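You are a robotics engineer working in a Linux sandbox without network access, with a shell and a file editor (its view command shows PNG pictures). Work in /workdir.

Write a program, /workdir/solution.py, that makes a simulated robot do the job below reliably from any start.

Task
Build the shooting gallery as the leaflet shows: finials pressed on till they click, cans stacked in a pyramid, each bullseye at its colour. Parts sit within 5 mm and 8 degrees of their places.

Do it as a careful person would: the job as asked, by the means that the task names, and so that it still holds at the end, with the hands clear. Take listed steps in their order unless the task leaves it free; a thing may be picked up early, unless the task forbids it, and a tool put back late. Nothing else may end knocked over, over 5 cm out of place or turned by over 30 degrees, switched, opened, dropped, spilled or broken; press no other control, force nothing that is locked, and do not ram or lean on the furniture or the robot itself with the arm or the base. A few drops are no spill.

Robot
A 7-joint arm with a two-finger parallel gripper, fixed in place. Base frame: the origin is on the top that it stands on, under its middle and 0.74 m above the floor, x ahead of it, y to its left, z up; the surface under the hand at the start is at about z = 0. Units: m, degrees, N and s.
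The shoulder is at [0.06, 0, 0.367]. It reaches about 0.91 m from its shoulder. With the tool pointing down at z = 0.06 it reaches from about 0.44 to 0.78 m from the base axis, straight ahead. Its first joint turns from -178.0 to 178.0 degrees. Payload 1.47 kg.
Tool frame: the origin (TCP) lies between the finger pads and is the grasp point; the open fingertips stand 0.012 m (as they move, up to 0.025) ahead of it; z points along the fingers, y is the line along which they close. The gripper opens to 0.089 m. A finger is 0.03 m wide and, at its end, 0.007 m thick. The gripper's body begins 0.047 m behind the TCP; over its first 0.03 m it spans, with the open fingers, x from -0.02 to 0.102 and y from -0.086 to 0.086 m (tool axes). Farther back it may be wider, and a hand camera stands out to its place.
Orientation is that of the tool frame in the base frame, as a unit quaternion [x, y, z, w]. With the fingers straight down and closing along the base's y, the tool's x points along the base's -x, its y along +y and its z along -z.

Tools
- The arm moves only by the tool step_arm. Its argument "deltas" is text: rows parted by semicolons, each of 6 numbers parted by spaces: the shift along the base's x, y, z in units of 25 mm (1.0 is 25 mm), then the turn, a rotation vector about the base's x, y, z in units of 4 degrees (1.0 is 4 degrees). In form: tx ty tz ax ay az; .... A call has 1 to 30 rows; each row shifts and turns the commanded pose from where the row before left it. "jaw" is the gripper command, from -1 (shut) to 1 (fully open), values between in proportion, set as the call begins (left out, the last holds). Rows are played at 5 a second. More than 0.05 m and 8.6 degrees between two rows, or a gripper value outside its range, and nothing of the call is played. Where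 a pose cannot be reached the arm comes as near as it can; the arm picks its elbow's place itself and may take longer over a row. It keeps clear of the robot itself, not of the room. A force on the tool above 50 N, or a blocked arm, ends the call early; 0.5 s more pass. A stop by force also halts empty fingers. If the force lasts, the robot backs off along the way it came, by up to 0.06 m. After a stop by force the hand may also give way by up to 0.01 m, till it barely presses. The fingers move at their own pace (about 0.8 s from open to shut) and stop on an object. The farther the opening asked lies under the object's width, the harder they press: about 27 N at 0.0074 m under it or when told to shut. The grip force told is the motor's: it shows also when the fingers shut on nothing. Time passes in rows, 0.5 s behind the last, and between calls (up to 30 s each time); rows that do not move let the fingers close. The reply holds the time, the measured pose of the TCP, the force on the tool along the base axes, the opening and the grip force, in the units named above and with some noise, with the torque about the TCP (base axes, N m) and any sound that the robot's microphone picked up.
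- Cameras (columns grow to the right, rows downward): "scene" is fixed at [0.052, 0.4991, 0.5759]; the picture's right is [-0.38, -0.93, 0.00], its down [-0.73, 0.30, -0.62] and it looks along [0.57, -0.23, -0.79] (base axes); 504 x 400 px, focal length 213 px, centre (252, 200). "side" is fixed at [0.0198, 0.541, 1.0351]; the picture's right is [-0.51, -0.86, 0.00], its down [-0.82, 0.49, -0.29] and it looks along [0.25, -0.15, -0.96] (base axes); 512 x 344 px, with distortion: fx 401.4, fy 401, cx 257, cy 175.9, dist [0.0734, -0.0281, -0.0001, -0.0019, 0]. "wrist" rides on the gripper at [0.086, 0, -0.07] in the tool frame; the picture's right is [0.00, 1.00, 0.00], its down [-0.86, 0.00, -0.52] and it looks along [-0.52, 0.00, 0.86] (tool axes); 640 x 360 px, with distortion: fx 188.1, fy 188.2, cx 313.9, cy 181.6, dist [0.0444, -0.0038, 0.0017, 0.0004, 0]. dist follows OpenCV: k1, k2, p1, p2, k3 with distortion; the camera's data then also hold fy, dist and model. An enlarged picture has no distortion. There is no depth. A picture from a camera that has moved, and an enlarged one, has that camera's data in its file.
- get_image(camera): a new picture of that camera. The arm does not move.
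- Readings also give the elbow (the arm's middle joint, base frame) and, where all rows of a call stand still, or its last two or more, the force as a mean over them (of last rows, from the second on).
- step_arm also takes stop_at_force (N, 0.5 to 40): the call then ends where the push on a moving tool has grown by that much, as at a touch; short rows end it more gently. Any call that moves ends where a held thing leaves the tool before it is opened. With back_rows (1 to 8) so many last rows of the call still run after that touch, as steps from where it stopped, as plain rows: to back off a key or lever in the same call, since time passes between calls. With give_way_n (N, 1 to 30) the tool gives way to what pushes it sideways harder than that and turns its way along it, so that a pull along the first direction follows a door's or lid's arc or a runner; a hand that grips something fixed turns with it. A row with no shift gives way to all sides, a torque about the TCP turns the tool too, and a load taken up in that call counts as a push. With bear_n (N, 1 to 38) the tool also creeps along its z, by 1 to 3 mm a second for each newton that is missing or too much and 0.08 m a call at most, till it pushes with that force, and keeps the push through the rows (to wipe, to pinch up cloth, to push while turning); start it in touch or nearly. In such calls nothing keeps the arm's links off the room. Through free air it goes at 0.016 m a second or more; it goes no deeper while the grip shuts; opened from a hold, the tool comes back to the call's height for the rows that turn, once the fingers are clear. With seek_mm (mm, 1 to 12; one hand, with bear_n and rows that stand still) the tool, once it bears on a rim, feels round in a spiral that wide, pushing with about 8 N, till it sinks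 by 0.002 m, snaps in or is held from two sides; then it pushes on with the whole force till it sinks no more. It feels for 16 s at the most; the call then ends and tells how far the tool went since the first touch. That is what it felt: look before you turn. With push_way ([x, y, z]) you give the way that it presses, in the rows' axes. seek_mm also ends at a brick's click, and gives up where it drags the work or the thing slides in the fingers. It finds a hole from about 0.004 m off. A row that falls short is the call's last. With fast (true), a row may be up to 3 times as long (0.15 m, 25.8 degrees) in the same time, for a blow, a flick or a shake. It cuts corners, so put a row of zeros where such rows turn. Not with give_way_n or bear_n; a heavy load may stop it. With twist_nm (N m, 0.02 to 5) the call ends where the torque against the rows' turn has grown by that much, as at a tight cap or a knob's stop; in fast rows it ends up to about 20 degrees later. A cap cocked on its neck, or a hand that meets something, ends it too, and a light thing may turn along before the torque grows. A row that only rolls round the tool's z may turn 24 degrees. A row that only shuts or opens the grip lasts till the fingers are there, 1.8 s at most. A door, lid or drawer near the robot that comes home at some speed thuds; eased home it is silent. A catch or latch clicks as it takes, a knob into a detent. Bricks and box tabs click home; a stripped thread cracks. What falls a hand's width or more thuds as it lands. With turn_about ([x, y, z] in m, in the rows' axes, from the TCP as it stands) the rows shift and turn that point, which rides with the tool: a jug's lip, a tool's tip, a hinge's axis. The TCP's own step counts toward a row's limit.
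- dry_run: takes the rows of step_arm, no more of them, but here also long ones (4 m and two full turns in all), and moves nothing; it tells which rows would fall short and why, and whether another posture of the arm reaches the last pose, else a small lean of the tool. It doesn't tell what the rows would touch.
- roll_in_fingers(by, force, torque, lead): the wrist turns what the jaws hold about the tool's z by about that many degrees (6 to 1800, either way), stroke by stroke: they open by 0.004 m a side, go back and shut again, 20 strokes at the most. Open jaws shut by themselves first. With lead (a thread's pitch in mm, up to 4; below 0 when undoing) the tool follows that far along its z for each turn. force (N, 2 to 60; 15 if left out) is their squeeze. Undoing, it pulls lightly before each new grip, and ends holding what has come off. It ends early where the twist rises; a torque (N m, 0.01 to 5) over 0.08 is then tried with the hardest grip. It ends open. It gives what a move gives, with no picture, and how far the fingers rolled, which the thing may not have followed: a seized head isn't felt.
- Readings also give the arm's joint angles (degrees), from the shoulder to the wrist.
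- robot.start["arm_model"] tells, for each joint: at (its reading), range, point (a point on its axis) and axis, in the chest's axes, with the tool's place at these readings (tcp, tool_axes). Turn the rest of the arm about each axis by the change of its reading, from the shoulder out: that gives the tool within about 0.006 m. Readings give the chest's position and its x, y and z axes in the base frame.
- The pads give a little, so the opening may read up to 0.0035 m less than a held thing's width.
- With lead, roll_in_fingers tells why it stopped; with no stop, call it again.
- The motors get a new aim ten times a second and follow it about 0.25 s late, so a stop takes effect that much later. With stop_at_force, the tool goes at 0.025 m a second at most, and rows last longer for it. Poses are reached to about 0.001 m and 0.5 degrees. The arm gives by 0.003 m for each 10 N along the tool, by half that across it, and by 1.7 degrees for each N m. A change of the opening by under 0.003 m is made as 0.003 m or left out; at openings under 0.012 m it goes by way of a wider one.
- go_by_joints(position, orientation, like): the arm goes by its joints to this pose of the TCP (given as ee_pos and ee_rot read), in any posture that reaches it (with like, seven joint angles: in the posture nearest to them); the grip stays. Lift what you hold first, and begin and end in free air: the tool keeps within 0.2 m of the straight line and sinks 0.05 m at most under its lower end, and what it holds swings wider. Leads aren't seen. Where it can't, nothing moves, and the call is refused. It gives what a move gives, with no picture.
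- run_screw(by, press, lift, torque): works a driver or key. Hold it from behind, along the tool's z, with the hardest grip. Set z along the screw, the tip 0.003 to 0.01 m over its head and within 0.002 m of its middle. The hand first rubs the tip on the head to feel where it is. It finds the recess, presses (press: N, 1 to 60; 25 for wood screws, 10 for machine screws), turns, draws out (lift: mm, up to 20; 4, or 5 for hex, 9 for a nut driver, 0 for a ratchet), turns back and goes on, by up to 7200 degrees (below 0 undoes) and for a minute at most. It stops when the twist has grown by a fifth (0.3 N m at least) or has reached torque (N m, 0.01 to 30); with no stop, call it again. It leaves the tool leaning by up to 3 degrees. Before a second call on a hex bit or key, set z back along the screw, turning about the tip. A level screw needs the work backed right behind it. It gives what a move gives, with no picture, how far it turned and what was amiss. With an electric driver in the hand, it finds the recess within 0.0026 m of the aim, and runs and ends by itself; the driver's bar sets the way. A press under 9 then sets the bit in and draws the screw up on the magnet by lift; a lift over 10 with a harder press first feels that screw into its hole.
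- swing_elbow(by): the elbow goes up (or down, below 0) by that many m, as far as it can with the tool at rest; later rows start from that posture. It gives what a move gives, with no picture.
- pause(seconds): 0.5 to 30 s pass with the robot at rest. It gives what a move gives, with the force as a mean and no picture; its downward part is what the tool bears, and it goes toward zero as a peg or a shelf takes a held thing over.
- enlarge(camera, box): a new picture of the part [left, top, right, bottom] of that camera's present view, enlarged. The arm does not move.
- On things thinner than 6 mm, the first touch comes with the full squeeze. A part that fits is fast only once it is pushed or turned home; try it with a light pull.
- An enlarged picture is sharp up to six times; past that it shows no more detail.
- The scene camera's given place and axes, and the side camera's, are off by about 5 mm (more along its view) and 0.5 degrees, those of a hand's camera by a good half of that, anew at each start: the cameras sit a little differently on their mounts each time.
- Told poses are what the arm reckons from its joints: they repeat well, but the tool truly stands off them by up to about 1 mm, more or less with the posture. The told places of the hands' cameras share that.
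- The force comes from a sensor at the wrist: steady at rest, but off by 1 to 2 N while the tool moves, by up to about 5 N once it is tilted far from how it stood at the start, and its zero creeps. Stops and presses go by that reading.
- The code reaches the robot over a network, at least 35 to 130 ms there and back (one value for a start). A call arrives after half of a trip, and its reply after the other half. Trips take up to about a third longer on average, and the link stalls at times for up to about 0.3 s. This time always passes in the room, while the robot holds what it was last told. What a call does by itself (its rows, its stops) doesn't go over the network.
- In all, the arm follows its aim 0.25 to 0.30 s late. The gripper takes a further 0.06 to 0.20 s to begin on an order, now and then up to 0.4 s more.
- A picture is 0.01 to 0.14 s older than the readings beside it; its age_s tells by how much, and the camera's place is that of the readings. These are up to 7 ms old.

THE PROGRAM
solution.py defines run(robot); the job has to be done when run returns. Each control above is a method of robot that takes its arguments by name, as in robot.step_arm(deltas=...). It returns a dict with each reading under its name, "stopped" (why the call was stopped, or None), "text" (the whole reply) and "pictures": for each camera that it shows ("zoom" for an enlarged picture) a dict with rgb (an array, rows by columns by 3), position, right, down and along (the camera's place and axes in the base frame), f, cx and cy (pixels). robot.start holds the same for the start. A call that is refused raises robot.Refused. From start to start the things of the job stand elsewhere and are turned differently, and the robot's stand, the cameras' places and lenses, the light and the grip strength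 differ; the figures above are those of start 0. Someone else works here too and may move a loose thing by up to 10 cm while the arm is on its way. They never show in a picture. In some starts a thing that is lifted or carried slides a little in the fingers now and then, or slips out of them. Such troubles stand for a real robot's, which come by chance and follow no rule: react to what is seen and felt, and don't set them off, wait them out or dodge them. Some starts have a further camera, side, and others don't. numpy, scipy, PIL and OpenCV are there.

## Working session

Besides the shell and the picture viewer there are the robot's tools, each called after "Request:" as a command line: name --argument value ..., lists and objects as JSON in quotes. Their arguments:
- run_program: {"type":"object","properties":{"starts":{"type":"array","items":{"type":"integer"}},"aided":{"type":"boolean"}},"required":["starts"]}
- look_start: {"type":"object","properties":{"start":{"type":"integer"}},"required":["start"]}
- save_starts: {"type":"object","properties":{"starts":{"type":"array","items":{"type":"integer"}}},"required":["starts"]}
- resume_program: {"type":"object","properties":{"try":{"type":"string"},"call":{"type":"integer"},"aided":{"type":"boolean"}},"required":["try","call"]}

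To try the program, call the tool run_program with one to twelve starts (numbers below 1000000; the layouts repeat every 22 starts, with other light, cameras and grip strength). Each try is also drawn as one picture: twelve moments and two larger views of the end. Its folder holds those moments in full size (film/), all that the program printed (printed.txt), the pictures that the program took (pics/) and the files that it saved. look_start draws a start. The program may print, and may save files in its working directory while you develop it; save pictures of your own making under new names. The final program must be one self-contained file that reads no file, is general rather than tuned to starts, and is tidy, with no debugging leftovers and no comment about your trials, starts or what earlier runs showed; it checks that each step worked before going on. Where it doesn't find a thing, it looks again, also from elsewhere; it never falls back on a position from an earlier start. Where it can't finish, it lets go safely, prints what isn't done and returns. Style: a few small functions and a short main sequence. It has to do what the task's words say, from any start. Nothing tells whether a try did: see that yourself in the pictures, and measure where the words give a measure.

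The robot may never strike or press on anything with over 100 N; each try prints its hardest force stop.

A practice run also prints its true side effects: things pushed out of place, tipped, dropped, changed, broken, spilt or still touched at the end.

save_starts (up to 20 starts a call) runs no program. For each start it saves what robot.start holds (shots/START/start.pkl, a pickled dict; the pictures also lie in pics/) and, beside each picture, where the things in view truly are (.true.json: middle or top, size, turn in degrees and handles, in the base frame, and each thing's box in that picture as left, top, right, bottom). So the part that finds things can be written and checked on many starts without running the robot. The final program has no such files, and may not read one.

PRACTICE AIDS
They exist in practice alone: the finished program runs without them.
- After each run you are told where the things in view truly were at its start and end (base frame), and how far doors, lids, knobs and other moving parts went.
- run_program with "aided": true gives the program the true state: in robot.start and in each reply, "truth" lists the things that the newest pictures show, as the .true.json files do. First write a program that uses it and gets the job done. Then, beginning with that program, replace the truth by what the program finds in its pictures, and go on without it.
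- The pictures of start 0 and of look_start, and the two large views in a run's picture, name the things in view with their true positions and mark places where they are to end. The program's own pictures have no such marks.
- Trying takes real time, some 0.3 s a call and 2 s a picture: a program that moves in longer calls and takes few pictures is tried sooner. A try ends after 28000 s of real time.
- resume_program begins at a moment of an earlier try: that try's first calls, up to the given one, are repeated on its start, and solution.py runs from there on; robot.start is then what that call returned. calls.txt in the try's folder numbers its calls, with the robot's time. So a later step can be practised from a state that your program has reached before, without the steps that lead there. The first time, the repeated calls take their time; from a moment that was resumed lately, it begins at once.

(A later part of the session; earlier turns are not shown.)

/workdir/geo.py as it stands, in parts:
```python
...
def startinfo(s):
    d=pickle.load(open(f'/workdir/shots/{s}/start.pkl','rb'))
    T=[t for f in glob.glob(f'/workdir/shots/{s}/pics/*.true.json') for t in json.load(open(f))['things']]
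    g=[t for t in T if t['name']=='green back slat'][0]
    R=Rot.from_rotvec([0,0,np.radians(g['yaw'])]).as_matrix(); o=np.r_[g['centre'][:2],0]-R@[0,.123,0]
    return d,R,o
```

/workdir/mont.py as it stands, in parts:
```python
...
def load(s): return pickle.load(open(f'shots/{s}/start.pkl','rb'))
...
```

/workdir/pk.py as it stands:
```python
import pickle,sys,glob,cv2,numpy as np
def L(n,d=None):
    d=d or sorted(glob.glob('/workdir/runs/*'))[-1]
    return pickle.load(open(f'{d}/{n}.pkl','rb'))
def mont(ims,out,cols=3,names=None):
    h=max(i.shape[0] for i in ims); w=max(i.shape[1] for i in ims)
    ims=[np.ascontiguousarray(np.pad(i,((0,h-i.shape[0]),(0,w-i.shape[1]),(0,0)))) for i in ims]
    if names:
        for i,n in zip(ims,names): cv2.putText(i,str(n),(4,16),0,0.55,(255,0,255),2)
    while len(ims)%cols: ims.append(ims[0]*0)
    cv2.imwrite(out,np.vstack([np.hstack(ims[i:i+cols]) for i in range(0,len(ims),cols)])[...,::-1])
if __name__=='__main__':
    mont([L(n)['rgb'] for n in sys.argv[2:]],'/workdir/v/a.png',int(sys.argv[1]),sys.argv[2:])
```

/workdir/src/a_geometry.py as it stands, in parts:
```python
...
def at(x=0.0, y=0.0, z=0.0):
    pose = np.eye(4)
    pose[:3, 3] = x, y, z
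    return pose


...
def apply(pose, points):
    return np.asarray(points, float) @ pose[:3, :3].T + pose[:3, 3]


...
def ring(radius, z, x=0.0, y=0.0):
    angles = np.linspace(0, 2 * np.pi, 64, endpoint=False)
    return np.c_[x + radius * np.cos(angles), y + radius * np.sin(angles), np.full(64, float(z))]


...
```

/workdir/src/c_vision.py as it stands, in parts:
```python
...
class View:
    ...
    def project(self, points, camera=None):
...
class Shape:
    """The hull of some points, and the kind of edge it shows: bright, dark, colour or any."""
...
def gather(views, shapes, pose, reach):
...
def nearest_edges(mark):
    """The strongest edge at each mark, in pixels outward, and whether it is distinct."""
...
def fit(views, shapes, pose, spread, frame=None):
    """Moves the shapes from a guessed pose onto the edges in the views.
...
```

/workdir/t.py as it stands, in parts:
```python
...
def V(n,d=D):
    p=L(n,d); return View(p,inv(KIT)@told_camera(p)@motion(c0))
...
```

View /workdir/start0/pics/000_scene.png

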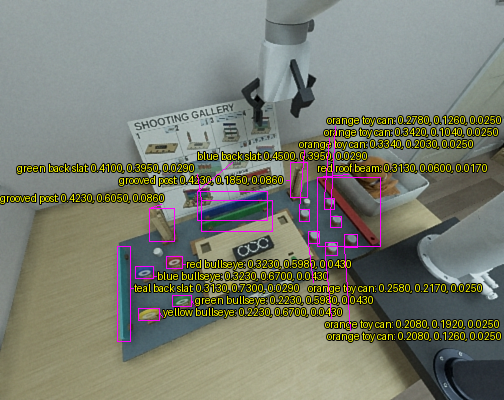

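View /workdir/start0/pics/000_wrist.png

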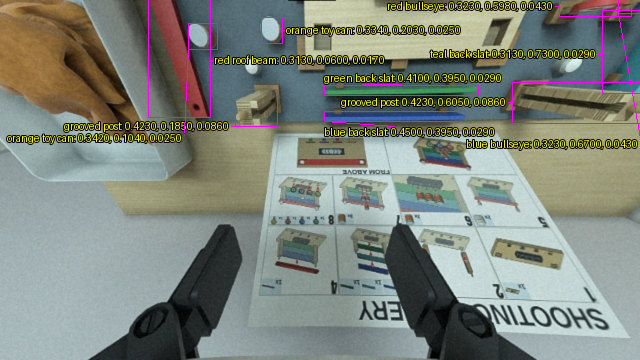

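```bash
cd /workdir; ls runs/00[3-6]*/*.pkl | tr '\n' ' '; echo; cat ba.py | head -80; cat solution.py; python3 -c "
import pickle
d=pickle.load(open('shots/0/start.pkl','rb'))
for k,v in d.items():
    if k=='pictures':
        for c,p in v.items(): print(c,{a:(b if a!='rgb' else b.shape) for a,b in p.items()})
    else: print(k,v)
"; cat shots/0/pics/*scene*.true.json | head -50
```

```text
runs/003_start0/s_base.pkl runs/003_start0/s_leaf.pkl runs/003_start0/w0.pkl runs/003_start0/w0_0.pkl runs/003_start0/w0_1.pkl runs/003_start0/w0_2.pkl runs/003_start0/w0_3.pkl runs/003_start0/w0_4.pkl runs/003_start0/w0_5.pkl runs/003_start0/w1.pkl runs/003_start0/w1_0.pkl runs/003_start0/w1_1.pkl runs/003_start0/w2.pkl runs/003_start0/w2_0.pkl runs/003_start0/w2_1.pkl runs/003_start0/w3.pkl runs/003_start0/w3_0.pkl runs/003_start0/w3_1.pkl runs/004_start0/j-0.5.pkl runs/004_start0/j-0.8.pkl runs/004_start0/j-1.0.pkl runs/004_start0/j0.0.pkl runs/004_start0/j0.5.pkl runs/004_start0/j1.0.pkl runs/004_start0/jz-0.5.pkl runs/004_start0/jz-0.8.pkl runs/004_start0/jz-1.0.pkl runs/004_start0/jz0.0.pkl runs/004_start0/jz0.5.pkl runs/004_start0/jz1.0.pkl runs/005_start0/b1_can.pkl runs/005_start0/b1_far.pkl runs/005_start0/b1_fin.pkl runs/005_start0/b1_near.pkl runs/005_start0/c180.pkl runs/005_start0/c180_all.pkl runs/005_start0/c180_dl.pkl runs/005_start0/c180_dr.pkl runs/005_start0/c180_ring.pkl runs/005_start0/c180_sl.pkl runs/005_start0/c180_sr.pkl runs/005_start0/c270.pkl runs/005_start0/c270_all.pkl runs/005_start0/c270_dl.pkl runs/005_start0/c270_dr.pkl runs/005_start0/c270_ring.pkl runs/005_start0/c270_sl.pkl runs/005_start0/c270_sr.pkl runs/005_start0/c90.pkl runs/005_start0/c90_all.pkl runs/005_start0/c90_dl.pkl runs/005_start0/c90_dr.pkl runs/005_start0/c90_ring.pkl runs/005_start0/c90_sl.pkl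 runs/005_start0/c90_sr.pkl runs/005_start0/e1.pkl runs/005_start0/e1_post.pkl runs/005_start0/e1_slat.pkl runs/005_start0/e2.pkl runs/005_start0/e2_slat.pkl runs/005_start0/gB.pkl runs/005_start0/gF-0.25.pkl runs/005_start0/gF-0.44.pkl runs/005_start0/gF-0.85.pkl runs/005_start0/gF1.00.pkl runs/005_start0/gS.pkl runs/005_start0/leaf.pkl runs/005_start0/p1_beam.pkl runs/005_start0/p1_can.pkl runs/005_start0/p1_fin.pkl runs/005_start0/p1_foot.pkl runs/005_start0/p1_top.pkl runs/005_start0/p2_can.pkl runs/005_start0/p2_fin.pkl runs/005_start0/p2_foot.pkl runs/005_start0/p2_slat.pkl runs/005_start0/p2_top.pkl runs/006_start0/fl-0.25.pkl runs/006_start0/fl-0.44.pkl runs/006_start0/fl-0.85.pkl runs/006_start0/fl0.00.pkl runs/006_start0/fl0.50.pkl runs/006_start0/fl1.00.pkl runs/006_start0/fr-0.25.pkl runs/006_start0/fr-0.44.pkl runs/006_start0/fr-0.85.pkl runs/006_start0/fr0.00.pkl runs/006_start0/fr0.50.pkl runs/006_start0/fr1.00.pkl runs/006_start0/gF-0.10.pkl runs/006_start0/gF-0.44.pkl runs/006_start0/gF-0.85.pkl runs/006_start0/gF1.00.pkl runs/006_start0/gS.pkl runs/006_start0/plate0.pkl runs/006_start0/plate1.pkl runs/006_start0/tub0.pkl runs/006_start0/tub0b.pkl runs/006_start0/tub1.pkl runs/006_start0/tub1b.pkl runs/006_start0/tub2.pkl runs/006_start0/tub2b.pkl 
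from geo import *
views=[L(f'c{y}_{n}',D) for y in (270,180,90) for n in ('all','ring','dl','dr')]+[L(n,'/workdir/runs/003_start0') for n in ('w1_0','w1_1','w2_0','w3_0','w3_1')]
P0=np.array([[-90,-189,32],[-30,-189,32],[30,-189,32],[90,-189,32],[-28,-127,52],[0,-127,52],[28,-127,52]],float)
obs=[]
for vi,p in enumerate(views):
    for k,X in enumerate(P0):
        s=6; h=20 if k>3 else 14
        im=ortho(p,X[0]-h,X[0]+h,X[1]-h,X[1]+h,X[2],s,0).astype(np.float32)
        yy,xx=np.mgrid[:im.shape[0],:im.shape[1]]
        if k<4:
            c=np.log(im+8); c-=c.mean(2,keepdims=True); c=cv2.GaussianBlur(c,(0,0),1.5)
            d=np.linalg.norm(c-np.median(np.r_[c[0],c[:,0],c[:,-1]],0),axis=2); m=d>d[h*s,h*s]/2
            n,lab=cv2.connectedComponents(m.astype(np.uint8)); m=lab==lab[h*s,h*s]
        else:
            g=im.mean(2); m=g<(np.percentile(g,98)+g[h*s,h*s])/2
            n,lab=cv2.connectedComponents(m.astype(np.uint8),connectivity=4); m=lab==lab[h*s,h*s]
        r=np.sqrt(m.sum()/np.pi); cx,cy=xx[m].mean(),yy[m].mean()
        if np.hypot(xx[m]-cx,yy[m]-cy).max()>r*1.08 or (im[m].sum(1)==0).any() or not 7<r/s<14: continue
        obs.append((vi,k,proj(p,K([X[0]-h+cx/s,X[1]+h-cy/s,X[2]])),r/s))
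print(len(obs),[ (o[1],round(o[3],2)) for o in obs][:14])
def res(x):
    c=x[:6]; P=x[6:].reshape(-1,3); out=[]
    for vi,k,uv,_ in obs:
        p=cal(views[vi],c); out+=list((back(p,uv,P[k,2])-P[k])[:2]/0.3)
    return np.r_[out,c[:3]/3,c[3:]/0.3,(P[:4,2]-P[:4,2].mean())/.05,(P[4:,2]-P[4:,2].mean())/.05]
r=least_squares(res,np.r_[np.zeros(6),P0.ravel()])
np.set_printoptions(precision=2,suppress=True)
print(r.x[:6]); print(r.x[6:].reshape(-1,3)); print('sd',np.sqrt(np.diag(np.linalg.inv(r.jac.T@r.jac)))[:9])
e=res(r.x)[:2*len(obs)].reshape(-1,2)*.3
for vi in range(len(views)):
    i=[j for j,o in enumerate(obs) if o[0]==vi]
    if i: print(vi,len(i),e[i].mean(0),e[i].std(0))
np.save('cal0.npy',r.x[:6])
import numpy as np, cv2, pickle
from scipy.spatial.transform import Rotation as Rot
def down(yaw):
    a=np.radians(yaw); x=np.array([np.cos(a),np.sin(a),0]); z=np.array([0,0,-1.])
    return np.column_stack([x,np.cross(z,x),z])
def proj(p,X):
    d=np.asarray(X,float)-p['position']; z=d@p['along']
    x,y=d@p['right']/z,d@p['down']/z
    if 'dist' in p:
        k1,k2,p1,p2,k3=p['dist']; r=x*x+y*y; g=1+k1*r+k2*r*r
        x,y=x*g+2*p1*x*y+p2*(r+2*x*x),y*g+p1*(r+2*y*y)+2*p2*x*y
    return np.stack([p['cx']+p['f']*x,p['cy']+p.get('fy',p['f'])*y],-1)
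class A:
    def __init__(s,robot):
        s.r=robot; s.last=robot.start; s.p,s.R=s.pose(); s.pics={}; s.w=robot.start['pictures']['wrist']; s.log=open('log.txt','w')
    def pose(s): return np.array(s.last['ee_pos']),Rot.from_quat(s.last['ee_rot']).as_matrix()
    def go(s,p,R=None,step=0.04,**k):
        R=s.R if R is None else R
        d=np.array(p)-s.p; w=Rot.from_matrix(R@s.R.T).as_rotvec(degrees=True)
        n=int(max(1,np.ceil(np.linalg.norm(d)/step),np.ceil(np.linalg.norm(w)/8)))
        row=' '.join('%.5f'%v for v in np.r_[d/n/0.025,w/n/4])
        s.last=s.r.step_arm(deltas=';'.join([row]*n),**k); s.p=np.array(p,float); s.R=R
        print('go',np.round(p,4),k,'->',s.last['text'].replace('\n',' | '),file=s.log,flush=True)
        return s.last
    def save(s,name,pic):
        pic=dict(pic,ee=s.pose(),opening=s.last['opening'],q=s.last['joint angles']); pickle.dump(pic,open(name+'.pkl','wb'))
    def wcam(s):
        p,R=s.pose(); w=dict(s.w)
        w.update(position=p+R@[0.086,0,-0.07],right=R@[0,1,0],down=R@[-.8564,0,-.5163],along=R@[-.5163,0,.8564]); return w
    def zoomat(s,name,X,k=4,cam='wrist'):
        c=s.wcam() if cam=='wrist' else s.r.start['pictures'][cam]
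        H,W=c['rgb'].shape[:2]; u=proj(c,X); h=np.array([W,H])/k/2
        u=np.clip(u,h,np.array([W,H])-h)
        return s.zoom(name,cam,[int(v) for v in np.r_[u-h,u+h]])
    def zoom(s,name,cam,box):
        r=s.r.enlarge(camera=cam,box=box); p=r['pictures']['zoom']; s.save(name,p); return p
    def pic(s,name,cam='wrist'):
        r=s.r.get_image(camera=cam); p=r['pictures'][cam]; s.save(name,p); return p
def K(x,y,z): return np.array([0.287+y/1000,0.395-x/1000,z/1000])
def run(robot):
    a=A(robot)
    a.go(K(0,0,200),down(140))
    # fingers against the plate, at several openings
    a.go(K(0,-30,90),down(90))
    for j in [1,0.5,0,-0.25,-0.44,-0.85]:
        a.go(a.p,jaw=j); a.go(a.p); h=a.last['opening']/2
        P,R=a.pose()
        a.zoomat('fl%.2f'%j,P+R@[0,-h,0.012],5); a.zoomat('fr%.2f'%j,P+R@[0,h,0.012],5)
    a.go(K(0,0,220),down(90),jaw=1)
    a.go(K(230,50,220),down(90)); a.go(a.p)
    a.zoomat('tub0',K(380,60,70),3); a.zoomat('tub0b',K(380,-30,70),3); a.zoomat('plate0',K(280,-150,90),3)
    a.go(K(300,100,220),down(0)); a.go(a.p)
    a.zoomat('tub1',K(380,60,70),3); a.zoomat('tub1b',K(380,-30,70),3); a.zoomat('plate1',K(280,-150,90),3)
    a.go(K(350,100,220),down(-90)); a.go(a.p)
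    a.zoomat('tub2',K(380,60,70),3); a.zoomat('tub2b',K(380,-30,70),3)
    # side-on outline for the scene camera
    c=robot.start['pictures']['scene']
    a.go([0.42,0.349,0.33],down(-22.3))
    R=Rot.from_rotvec(np.radians(-32)*c['right']).as_matrix()@down(-22.3)
    if R[:,2]@[0.925,-0.379,0]>0: R=Rot.from_rotvec(np.radians(32)*c['right']).as_matrix()@down(-22.3)
    a.go([0.38,0.365,0.33],R)
    for j in [1,-0.1,-0.44,-0.85]:
        a.go(a.p,jaw=j); a.zoomat('gF%.2f'%j,a.p-a.R[:,2]*.05,3,'scene')
    a.go(a.p,a.R@Rot.from_rotvec([0,0,-np.pi/2]).as_matrix(),jaw=-0.44); a.zoomat('gS',a.p-a.R[:,2]*.05,3,'scene')
stopped None
text t: 0.0
ee_pos: [0.4648, 0.2627, 0.3031]
ee_rot: [0.0, 1.0, 0.0, 0.0]
wrist_force: [0.0, 0.0, 0.0]
torque: [0.0, 0.0, 0.0]
opening: 0.0888
finger_force: 0.1
joint angles: [16.6, 4.0, 16.7, 116.5, -1.3, 59.7, -146.1]
elbow: [0.1229, 0.0349, 0.6559]
chest position: [0.0002, -0.0001, 0.3669]
chest axes: [[1.0, 0.0004, 0.0], [-0.0004, 1.0, 0.0], [0.0, 0.0, 1.0]]
t 0.0
ee_pos [0.4648, 0.2627, 0.3031]
ee_rot [0.0, 1.0, 0.0, 0.0]
wrist_force [0.0, 0.0, 0.0]
torque [0.0, 0.0, 0.0]
opening 0.0888
finger_force 0.1
joint angles [16.6, 4.0, 16.7, 116.5, -1.3, 59.7, -146.1]
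elbow [0.1229, 0.0349, 0.6559]
chest position [0.0002, -0.0001, 0.3669]
chest axes [[1.0, 0.0004, 0.0], [-0.0004, 1.0, 0.0], [0.0, 0.0, 1.0]]
scene {'position': array([0.052 , 0.4991, 0.5759]), 'right': array([-0.3794, -0.9252,  0.    ]), 'down': array([-0.7283,  0.2986, -0.6168]), 'along': array([ 0.5707, -0.234 , -0.7871]), 'f': 213.2, 'cx': 252.0, 'cy': 200.0, 'age_s': 0.067, 'rgb': (400, 504, 3)}
wrist {'position': array([0.3785, 0.2633, 0.373 ]), 'right': array([-0.0011,  1.    ,  0.0012]), 'down': array([8.565e-01, 3.000e-04, 5.161e-01]), 'along': array([ 0.5161,  0.0016, -0.8565]), 'f': 188.1, 'cx': 313.9, 'cy': 181.6, 'fy': 188.2, 'dist': array([ 0.0444, -0.0038,  0.0017,  0.0004,  0.    ]), 'model': 'radial', 'age_s': 0.05, 'rgb': (360, 640, 3)}
side {'position': array([0.0198, 0.541 , 1.0351]), 'right': array([-0.5113, -0.8594,  0.    ]), 'down': array([-0.8216,  0.4888, -0.2933]), 'along': array([ 0.252 , -0.1499, -0.956 ]), 'f': 401.4, 'cx': 257.0, 'cy': 175.9, 'fy': 401.0, 'dist': array([ 0.0734, -0.0281, -0.0001, -0.0019,  0.    ]), 'model': 'radial', 'age_s': 0.085, 'rgb': (344, 512, 3)}
arm_model {'at': [16.57, 4.01, 16.73, 116.47, -1.31, 59.72, -146.1], 'range': [[-175.0, 175.0], [-116.0, 118.0], [-175.0, 175.0], [-3.0, 181.0], [-175.0, 175.0], [-95.0, 178.0], [-175.0, 175.0]], 'point': [[0.06, 0.0, 0.0], [0.06, 0.0, 0.0], [0.0796, 0.0058, 0.2923], [0.1234, 0.0346, 0.2888], [0.4022, 0.22, 0.1829], [0.4022, 0.22, 0.1829], [0.4652, 0.2624, 0.0858]], 'axis': [[0.0, 0.0, 1.0], [-0.2851, 0.9585, 0.0], [0.067, 0.0199, 0.9976], [-0.5483, 0.836, 0.0201], [0.7163, 0.4819, -0.5046], [-0.5581, 0.8298, 0.0003], [-0.0005, 0.0, -1.0]], 'slides': [False, False, False, False, False, False, False], 'tcp': [0.4651, 0.2624, -0.064], 'tool_axes': [[-1.0, -0.0003, 0.0005], [-0.0003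, 1.0, 0.0], [-0.0005, 0.0, -1.0]]}
{"time_s": 0.0, "things": [{"name": "grooved post", "centre": [0.423, 0.605, 0.086], "size": [0.024, 0.028, 0.149], "yaw": -90.0, "tilt": 0, "foot_top_z": [0.011, 0.16], "box": [149, 208, 174, 241]}, {"name": "grooved post", "centre": [0.423, 0.185, 0.086], "size": [0.024, 0.028, 0.149], "yaw": 90.0, "tilt": 0, "foot_top_z": [0.011, 0.16], "box": [290, 162, 307, 197]}, {"name": "green back slat", "centre": [0.41, 0.395, 0.029], "size": [0.229, 0.006, 0.036], "yaw": -90.0, "tilt": 0, "foot_top_z": [0.011, 0.047], "box": [201, 200, 272, 231]}, {"name": "teal back slat", "centre": [0.313, 0.73, 0.029], "size": [0.229, 0.006, 0.036], "yaw": 0.0, "tilt": 0, "foot_top_z": [0.011, 0.047], "box": [117, 246, 130, 341]}, {"name": "blue back slat", "centre": [0.45, 0.395, 0.029], "size": [0.229, 0.006, 0.036], "yaw": -90.0, "tilt": 0, "foot_top_z": [0.011, 0.047], "box": [197, 191, 267, 220]}, {"name": "red roof beam", "centre": [0.313, 0.06, 0.017], "size": [0.28, 0.028, 0.012], "yaw": 0.0, "tilt": 0, "foot_top_z": [0.011, 0.023], "box": [317, 177, 380, 246]}, {"name": "yellow bullseye", "centre": [0.223, 0.67, 0.043], "size": [0.04, 0.006, 0.063], "yaw": -90.0, "tilt": 0, "foot_top_z": [0.011, 0.074], "box": [138, 308, 159, 320]}, {"name": "red bullseye", "centre": [0.323, 0.598, 0.043], "size": [0.04, 0.006, 0.063], "yaw": -90.0, "tilt": 0, "foot_top_z": [0.011, 0.074], "box": [166, 256, 182, 268]}, {"name": "blue bullseye", "centre": [0.323, 0.67, 0.043], "size": [0.04, 0.006, 0.063], "yaw": -90.0, "tilt": 0, "foot_top_z": [0.011, 0.074], "box": [135, 266, 153, 278]}, {"name": "green bullseye", "centre": [0.223, 0.598, 0.043], "size": [0.04, 0.006, 0.063], "yaw": -90.0, "tilt": 0, "foot_top_z": [0.011, 0.074], "box": [172, 295, 191, 306]}, {"name":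 "orange toy can", "centre": [0.334, 0.203, 0.025], "size": [0.025, 0.025, 0.028], "yaw": -13.0, "tilt": 0, "foot_top_z": [0.011, 0.039], "box": [299, 209, 309, 221]}, {"name": "orange toy can", "centre": [0.342, 0.104, 0.025], "size": [0.025, 0.025, 0.028], "yaw": -89.0, "tilt": 0, "foot_top_z": [0.011, 0.039], "box": [324, 198, 334, 209]}, {"name": "orange toy can", "centre": [0.258, 0.217, 0.025], "size": [0.025, 0.025, 0.028], "yaw": 163.0, "tilt": 0, "foot_top_z": [0.011, 0.039], "box": [308, 231, 319, 243]}, {"name": "orange toy can", "centre": [0.278, 0.126, 0.025], "size": [0.025, 0.025, 0.028], "yaw": -90.0, "tilt": 0, "foot_top_z": [0.011, 0.039], "box": [330, 216, 341, 227]}, {"name": "orange toy can", "centre": [0.208, 0.192, 0.025], "size": [0.025, 0.025, 0.028], "yaw": -90.0, "tilt": 0, "foot_top_z": [0.011, 0.039], "box": [325, 242, 337, 255]}, {"name": "orange toy can", "centre": [0.208, 0.126, 0.025], "size": [0.025, 0.025, 0.028], "yaw": -90.0, "tilt": 0, "foot_top_z": [0.011, 0.039], "box": [344, 234, 357, 247]}]}
```

```bash
cd /workdir; python3 - <<'E'
from pk import *
D='/workdir/runs/005_start0'
ims=[L(n,D)['rgb'] for n in ['leaf','c270_all','b1_fin','p1_fin','p2_fin','b1_can','p1_can','p2_top','e1']]
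mont(ims,'v/a.png',3)
D='/workdir/runs/003_start0'
ims=[L(n,D)['rgb'][::-1,::-1] for n in ['w0_0','w0_1','w0_2','w0_3','w0_4','w0_5']]
mont(ims,'v/b.png',3)
E
```

```text
(no output)
```

View /workdir/v/a.png

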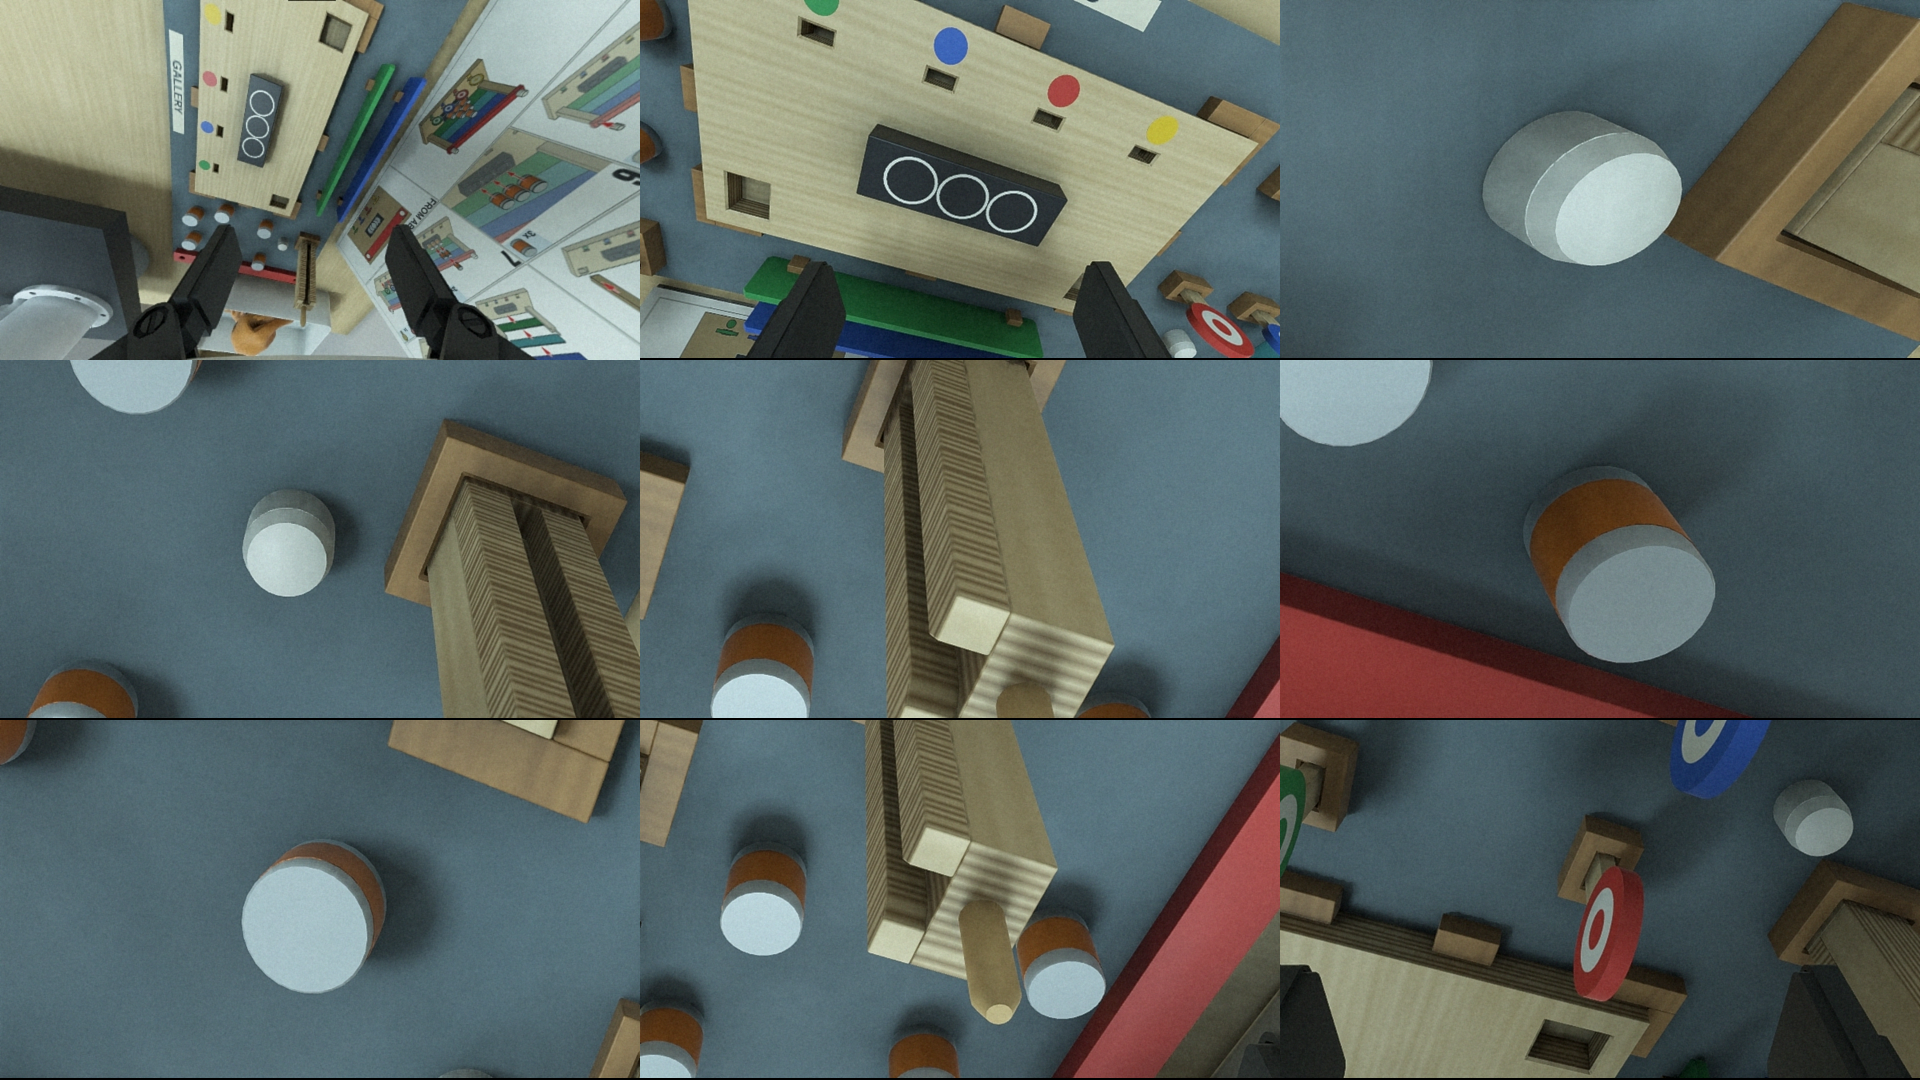

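View /workdir/v/b.png

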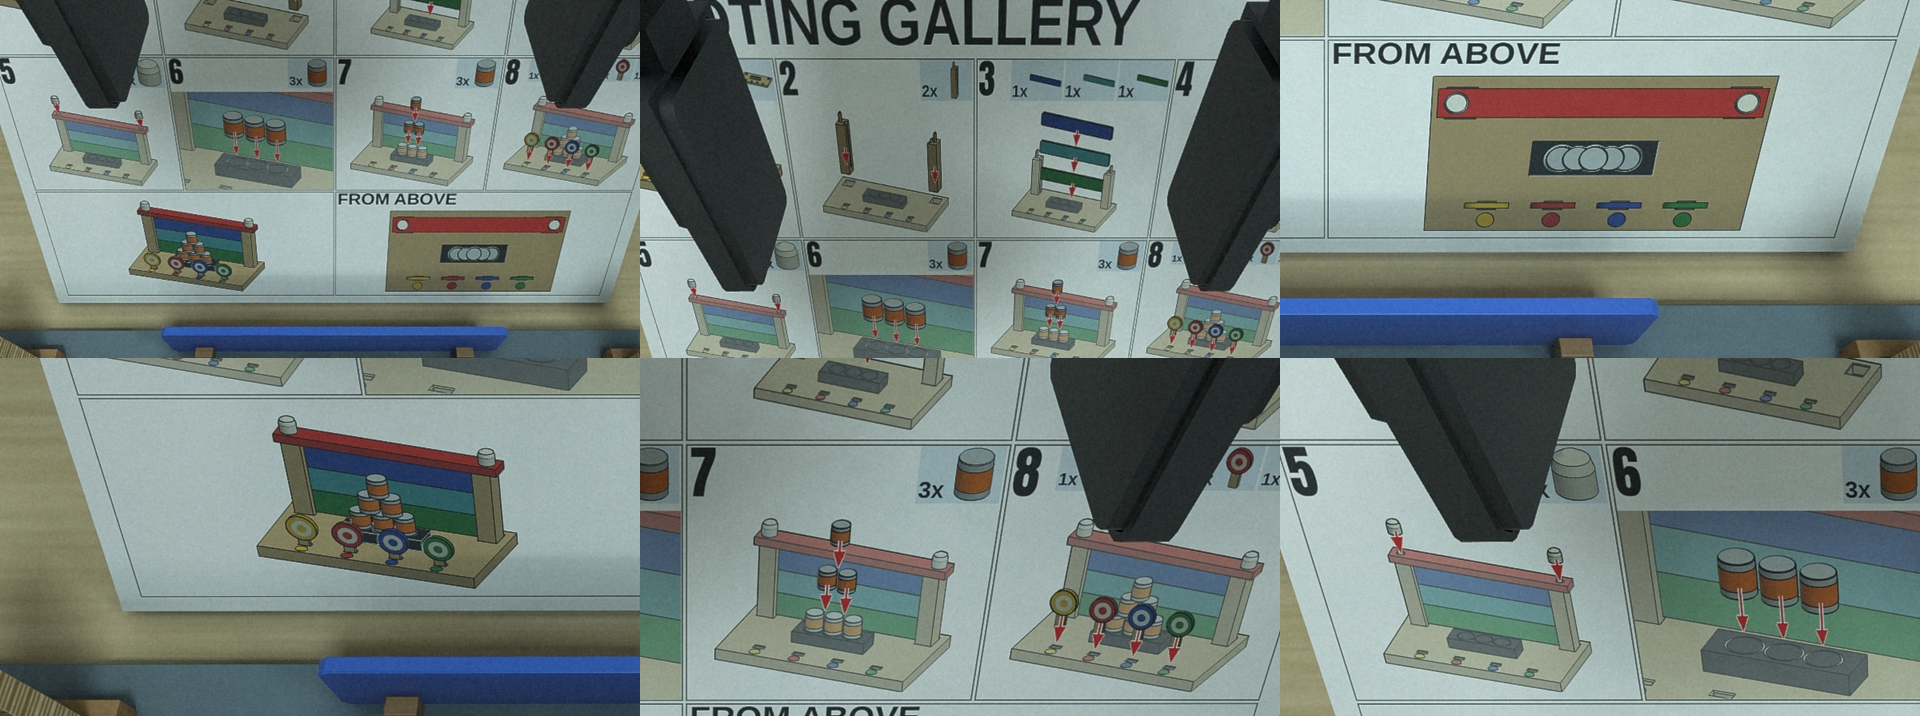

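```bash
cd /workdir; cat > t2.py <<'E'
exec(open('t.py').read().split('ims=[]')[0])
# scan ring (r,z) hypotheses jointly over views
def ringfit(names,guess,edge,only=None,rs=None,sp=[2,2,3,0,0,0]):
    vs=[V(n) for n in names]
    best=[]
    for r in rs:
        P,q=fit(vs,[Shape(ring(r,0),edge,only)],at(*guess),sp)
        g=gather(vs,[Shape(ring(r,0),edge,only)],P,0.8)
        res=np.concatenate([(nearest_edges(m)[0]/m.scale)[nearest_edges(m)[1]] for m in g])
        print(r,P[:3,3],round(q,2),res.mean().round(2),res.std().round(2))
ringfit(['b1_fin','p1_fin'],(223,95,20),'bright',rs=[8.5,9,9.5,10])
ringfit(['b1_can','p2_top'],(290,56,28),'bright',rs=[12,12.5,13])
from geo import tri
ims=[]
for n in ['b1_fin','p1_fin','b1_can']:
    im=L(n,D)['rgb']; ims.append(cv2.resize(im[80:330,180:480],None,fx=2.2,fy=2.2,interpolation=cv2.INTER_CUBIC))
mont(ims,'v/a.png',3)
E
python3 t2.py
```

```text
8.5 [227.27  90.03  19.09] 0.49 0.2 0.23
9 [227.76  90.15  18.49] 0.73 0.03 0.17
9.5 [227.75  90.03  18.05] 0.47 -0.11 0.25
10 [227.49  90.73  16.78] 0.38 -0.07 0.26
12 [290.83  54.9   28.49] 0.9 0.08 0.14
12.5 [290.76  54.83  27.96] 0.58 -0.14 0.27
13 [291.03  54.9   27.15] 0.56 -0.09 0.21
```

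```bash
cd /workdir; cat > t2.py <<'E'
exec(open('t.py').read().split('ims=[]')[0])
def over(n,P,rings,k=2):
    v=V(n); c=v.project(apply(P,[0,0,12.])); x0,y0=int(np.clip(c[0]-150,0,340)),int(np.clip(c[1]-125,0,108))
    im=cv2.resize(v.picture['rgb'][y0:y0+250,x0:x0+300],None,fx=k,fy=k,interpolation=cv2.INTER_CUBIC)
    for r,z in rings:
        for u in v.project(apply(P,ring(r,z))): cv2.circle(im,tuple(np.rint((u-[x0,y0]+.5)*k).astype(int).tolist()),1,(255,0,255),-1)
    return im
ims=[]
P,q=fit([V('b1_fin'),V('p1_fin')],[Shape(ring(9,18),'bright')],at(228,90),[1,1,0,0,0,0]); print(P[:3,3],q)
for n in ['b1_fin','p1_fin']: ims.append(over(n,P,[(9,18),(11,12),(11,0)]))
P,q=fit([V('b1_can'),V('p2_top')],[Shape(ring(12,28),'bright')],at(291,55),[1,1,0,0,0,0]); print(P[:3,3],q)
for n in ['b1_can','p2_top']: ims.append(over(n,P,[(12,28),(12.5,22),(12.5,6),(12.5,0)]))
mont(ims,'v/a.png',2)
E
python3 t2.py
```

```text
[227.8   90.57   0.  ] 0.7131147540983607
[291.12  55.15   0.  ] 0.8145161290322581
```

View /workdir/v/a.png

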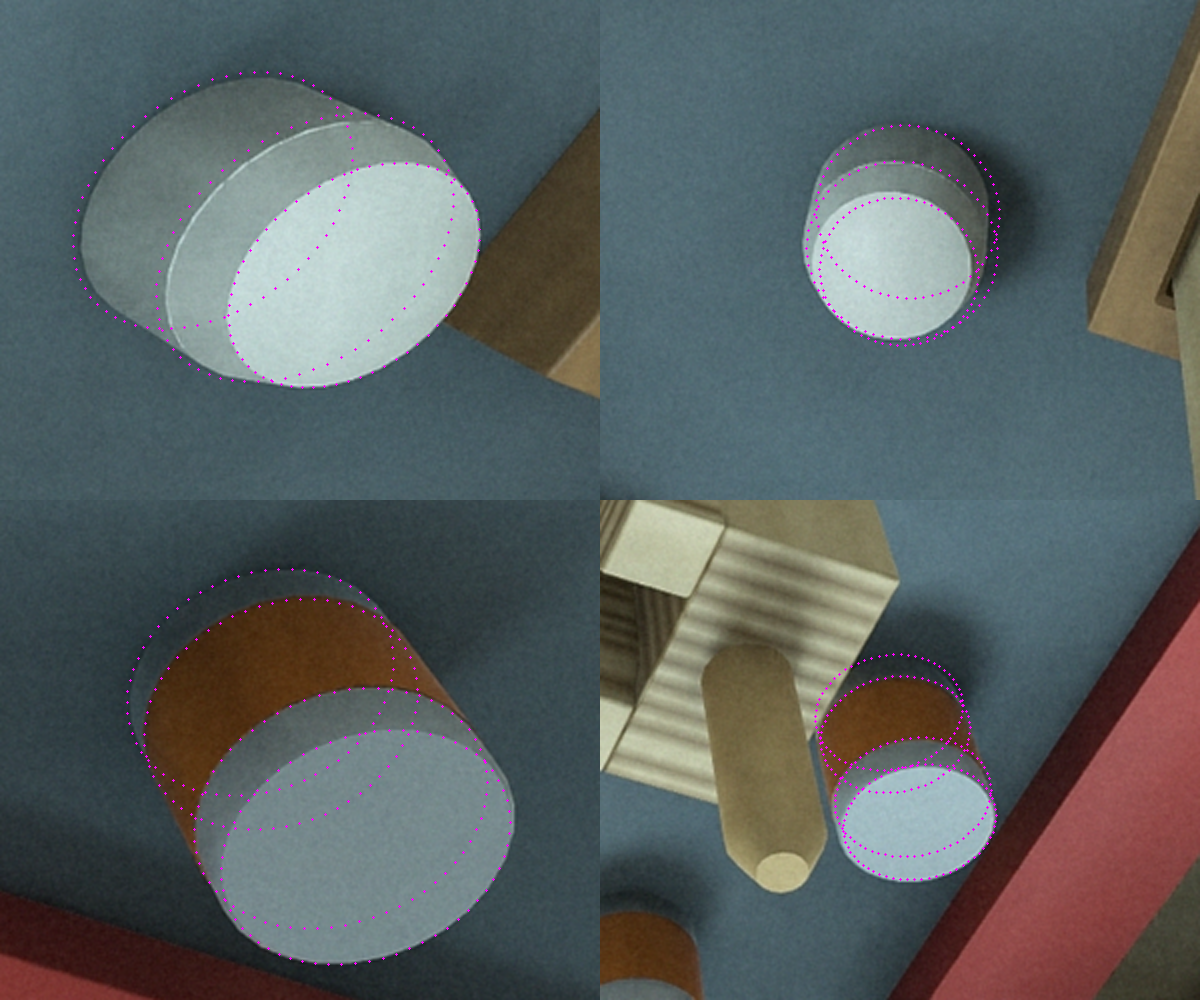

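```bash
cd /workdir; python3 - <<'E'
from geo import *
ims=[]
for s in range(20):
    d,R,o=startinfo(s); p=d['pictures']['scene']; im=cv2.resize(p['rgb'],(380,300),interpolation=cv2.INTER_AREA); ims.append(im)
    h=R.T@(np.array(d['ee_pos'])-o); c=R.T@(p['position']-o)
    print(s,'robot',(-R.T@o*1000)[:2].round(),'yaw',round(np.degrees(np.arctan2(R[1,0],R[0,0]))),'hand',(h*1000).round(),'cam',(c*1000).round(),p['f'],p['rgb'].shape[:2],'side' in d['pictures'],np.round(d['joint angles']).astype(int))
mont(ims,'v/a.png',5,range(20))
E
```

```text
0 robot [ 395. -287.] yaw -90 hand [132. 178. 303.] cam [-104. -235.  576.] 213.2 (400, 504) True [  17    4   17  116   -1   60 -146]
1 robot [ 395. -237.] yaw -180 hand [-101.  -40.  274.] cam [344. 262. 736.] 211.6 (400, 504) True [-19   5  -5 120   1  55 155]
2 robot [ 295. -287.] yaw 180 hand [-16. -38. 316.] cam [ 74. 211. 576.] 190.5 (400, 504) True [-50 -22   4 140   2  61 134]
3 robot [ 395. -287.] yaw 180 hand [ -64. -220.  270.] cam [ -4. 212. 736.] 205.4 (400, 504) True [-98 -54  75 132  53  77 129]
4 robot [ 395. -237.] yaw 180 hand [ -41. -299.  349.] cam [174. 262. 727.] 208.9 (400, 504) True [  86  -45  -60  129  -39   80 -137]
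5 robot [-305. -287.] yaw -45 hand [-413.  116.  289.] cam [ 329. -356.  576.] 194.8 (400, 504) True [  60  -13    7  137    2   56 -114]
6 robot [ 395. -287.] yaw 180 hand [-132. -198.  262.] cam [ -6. 212. 735.] 203.7 (400, 504) True [ 65  50 -92 118  53  74 132]
7 robot [ 445. -237.] yaw -180 hand [281. 133. 300.] cam [  45. -734.  736.] 249.2 (400, 504) True [-79 -14   4 137   1  58 105]
8 robot [ 395. -287.] yaw -135 hand [-132. -261.  270.] cam [816. 207. 569.] 205.5 (400, 504) True [  40    6    7  119   -1   54 -132]
9 robot [-305. -287.] yaw -45 hand [-411.  150.  333.] cam [ 329. -356.  568.] 237.8 (400, 504) True [  60   -9    6  126    1   63 -115]
10 robot [ 345. -287.] yaw 180 hand [ -98. -154.  352.] cam [-55. 212. 735.] 231.4 (400, 504) True [-105  -48   65  123   43   84  125]
11 robot [ 395. -287.] yaw -90 hand [297. 104. 362.] cam [-104.  114.  727.] 171.0 (400, 504) True [  70  -37  -43  134  -25   76 -140]
12 robot [-305. -287.] yaw -45 hand [-355.  208.  318.] cam [ 188. -709.  577.] 197.4 (400, 504) True [  49   -1    7  120    0   61 -124]
13 robot [ 345. -287.] yaw -180 hand [162. 140. 271.] cam [ -54. -784.  568.] 204.3 (400, 504) True [-74  -1   0 128   0  53 106]
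14 robot [ 345. -287.] yaw 180 hand [137. 187. 257.] cam [ -54. -784.  736.] 224.1 (400, 504) True [-68  10  -5 117   1  53 107]
15 robot [ 395. -237.] yaw 180 hand [  4.  74. 268.] cam [  -5. -884.  736.] 235.4 (400, 504) True [-41   1  -2 126   0  53 137]
16 robot [-305. -287.] yaw -45 hand [-319.  199.  356.] cam [  83. -603.  728.] 195.7 (400, 504) True [  46   -5    6  118    1   67 -128]
17 robot [ 395. -237.] yaw 180 hand [ -66. -196.  293.] cam [ -6. 262. 736.] 187.7 (400, 504) True [  83   59 -109  129   55   84  131]
18 robot [ 295. -287.] yaw 180 hand [-67.  -6. 285.] cam [-105.  212.  575.] 218.1 (400, 504) True [-46  -8   3 133   1  55 137]
19 robot [ 295. -287.] yaw -180 hand [-17. 136. 307.] cam [-104. -784.  736.] 253.3 (400, 504) True [-57   5  -2 114   0  61 121]
```

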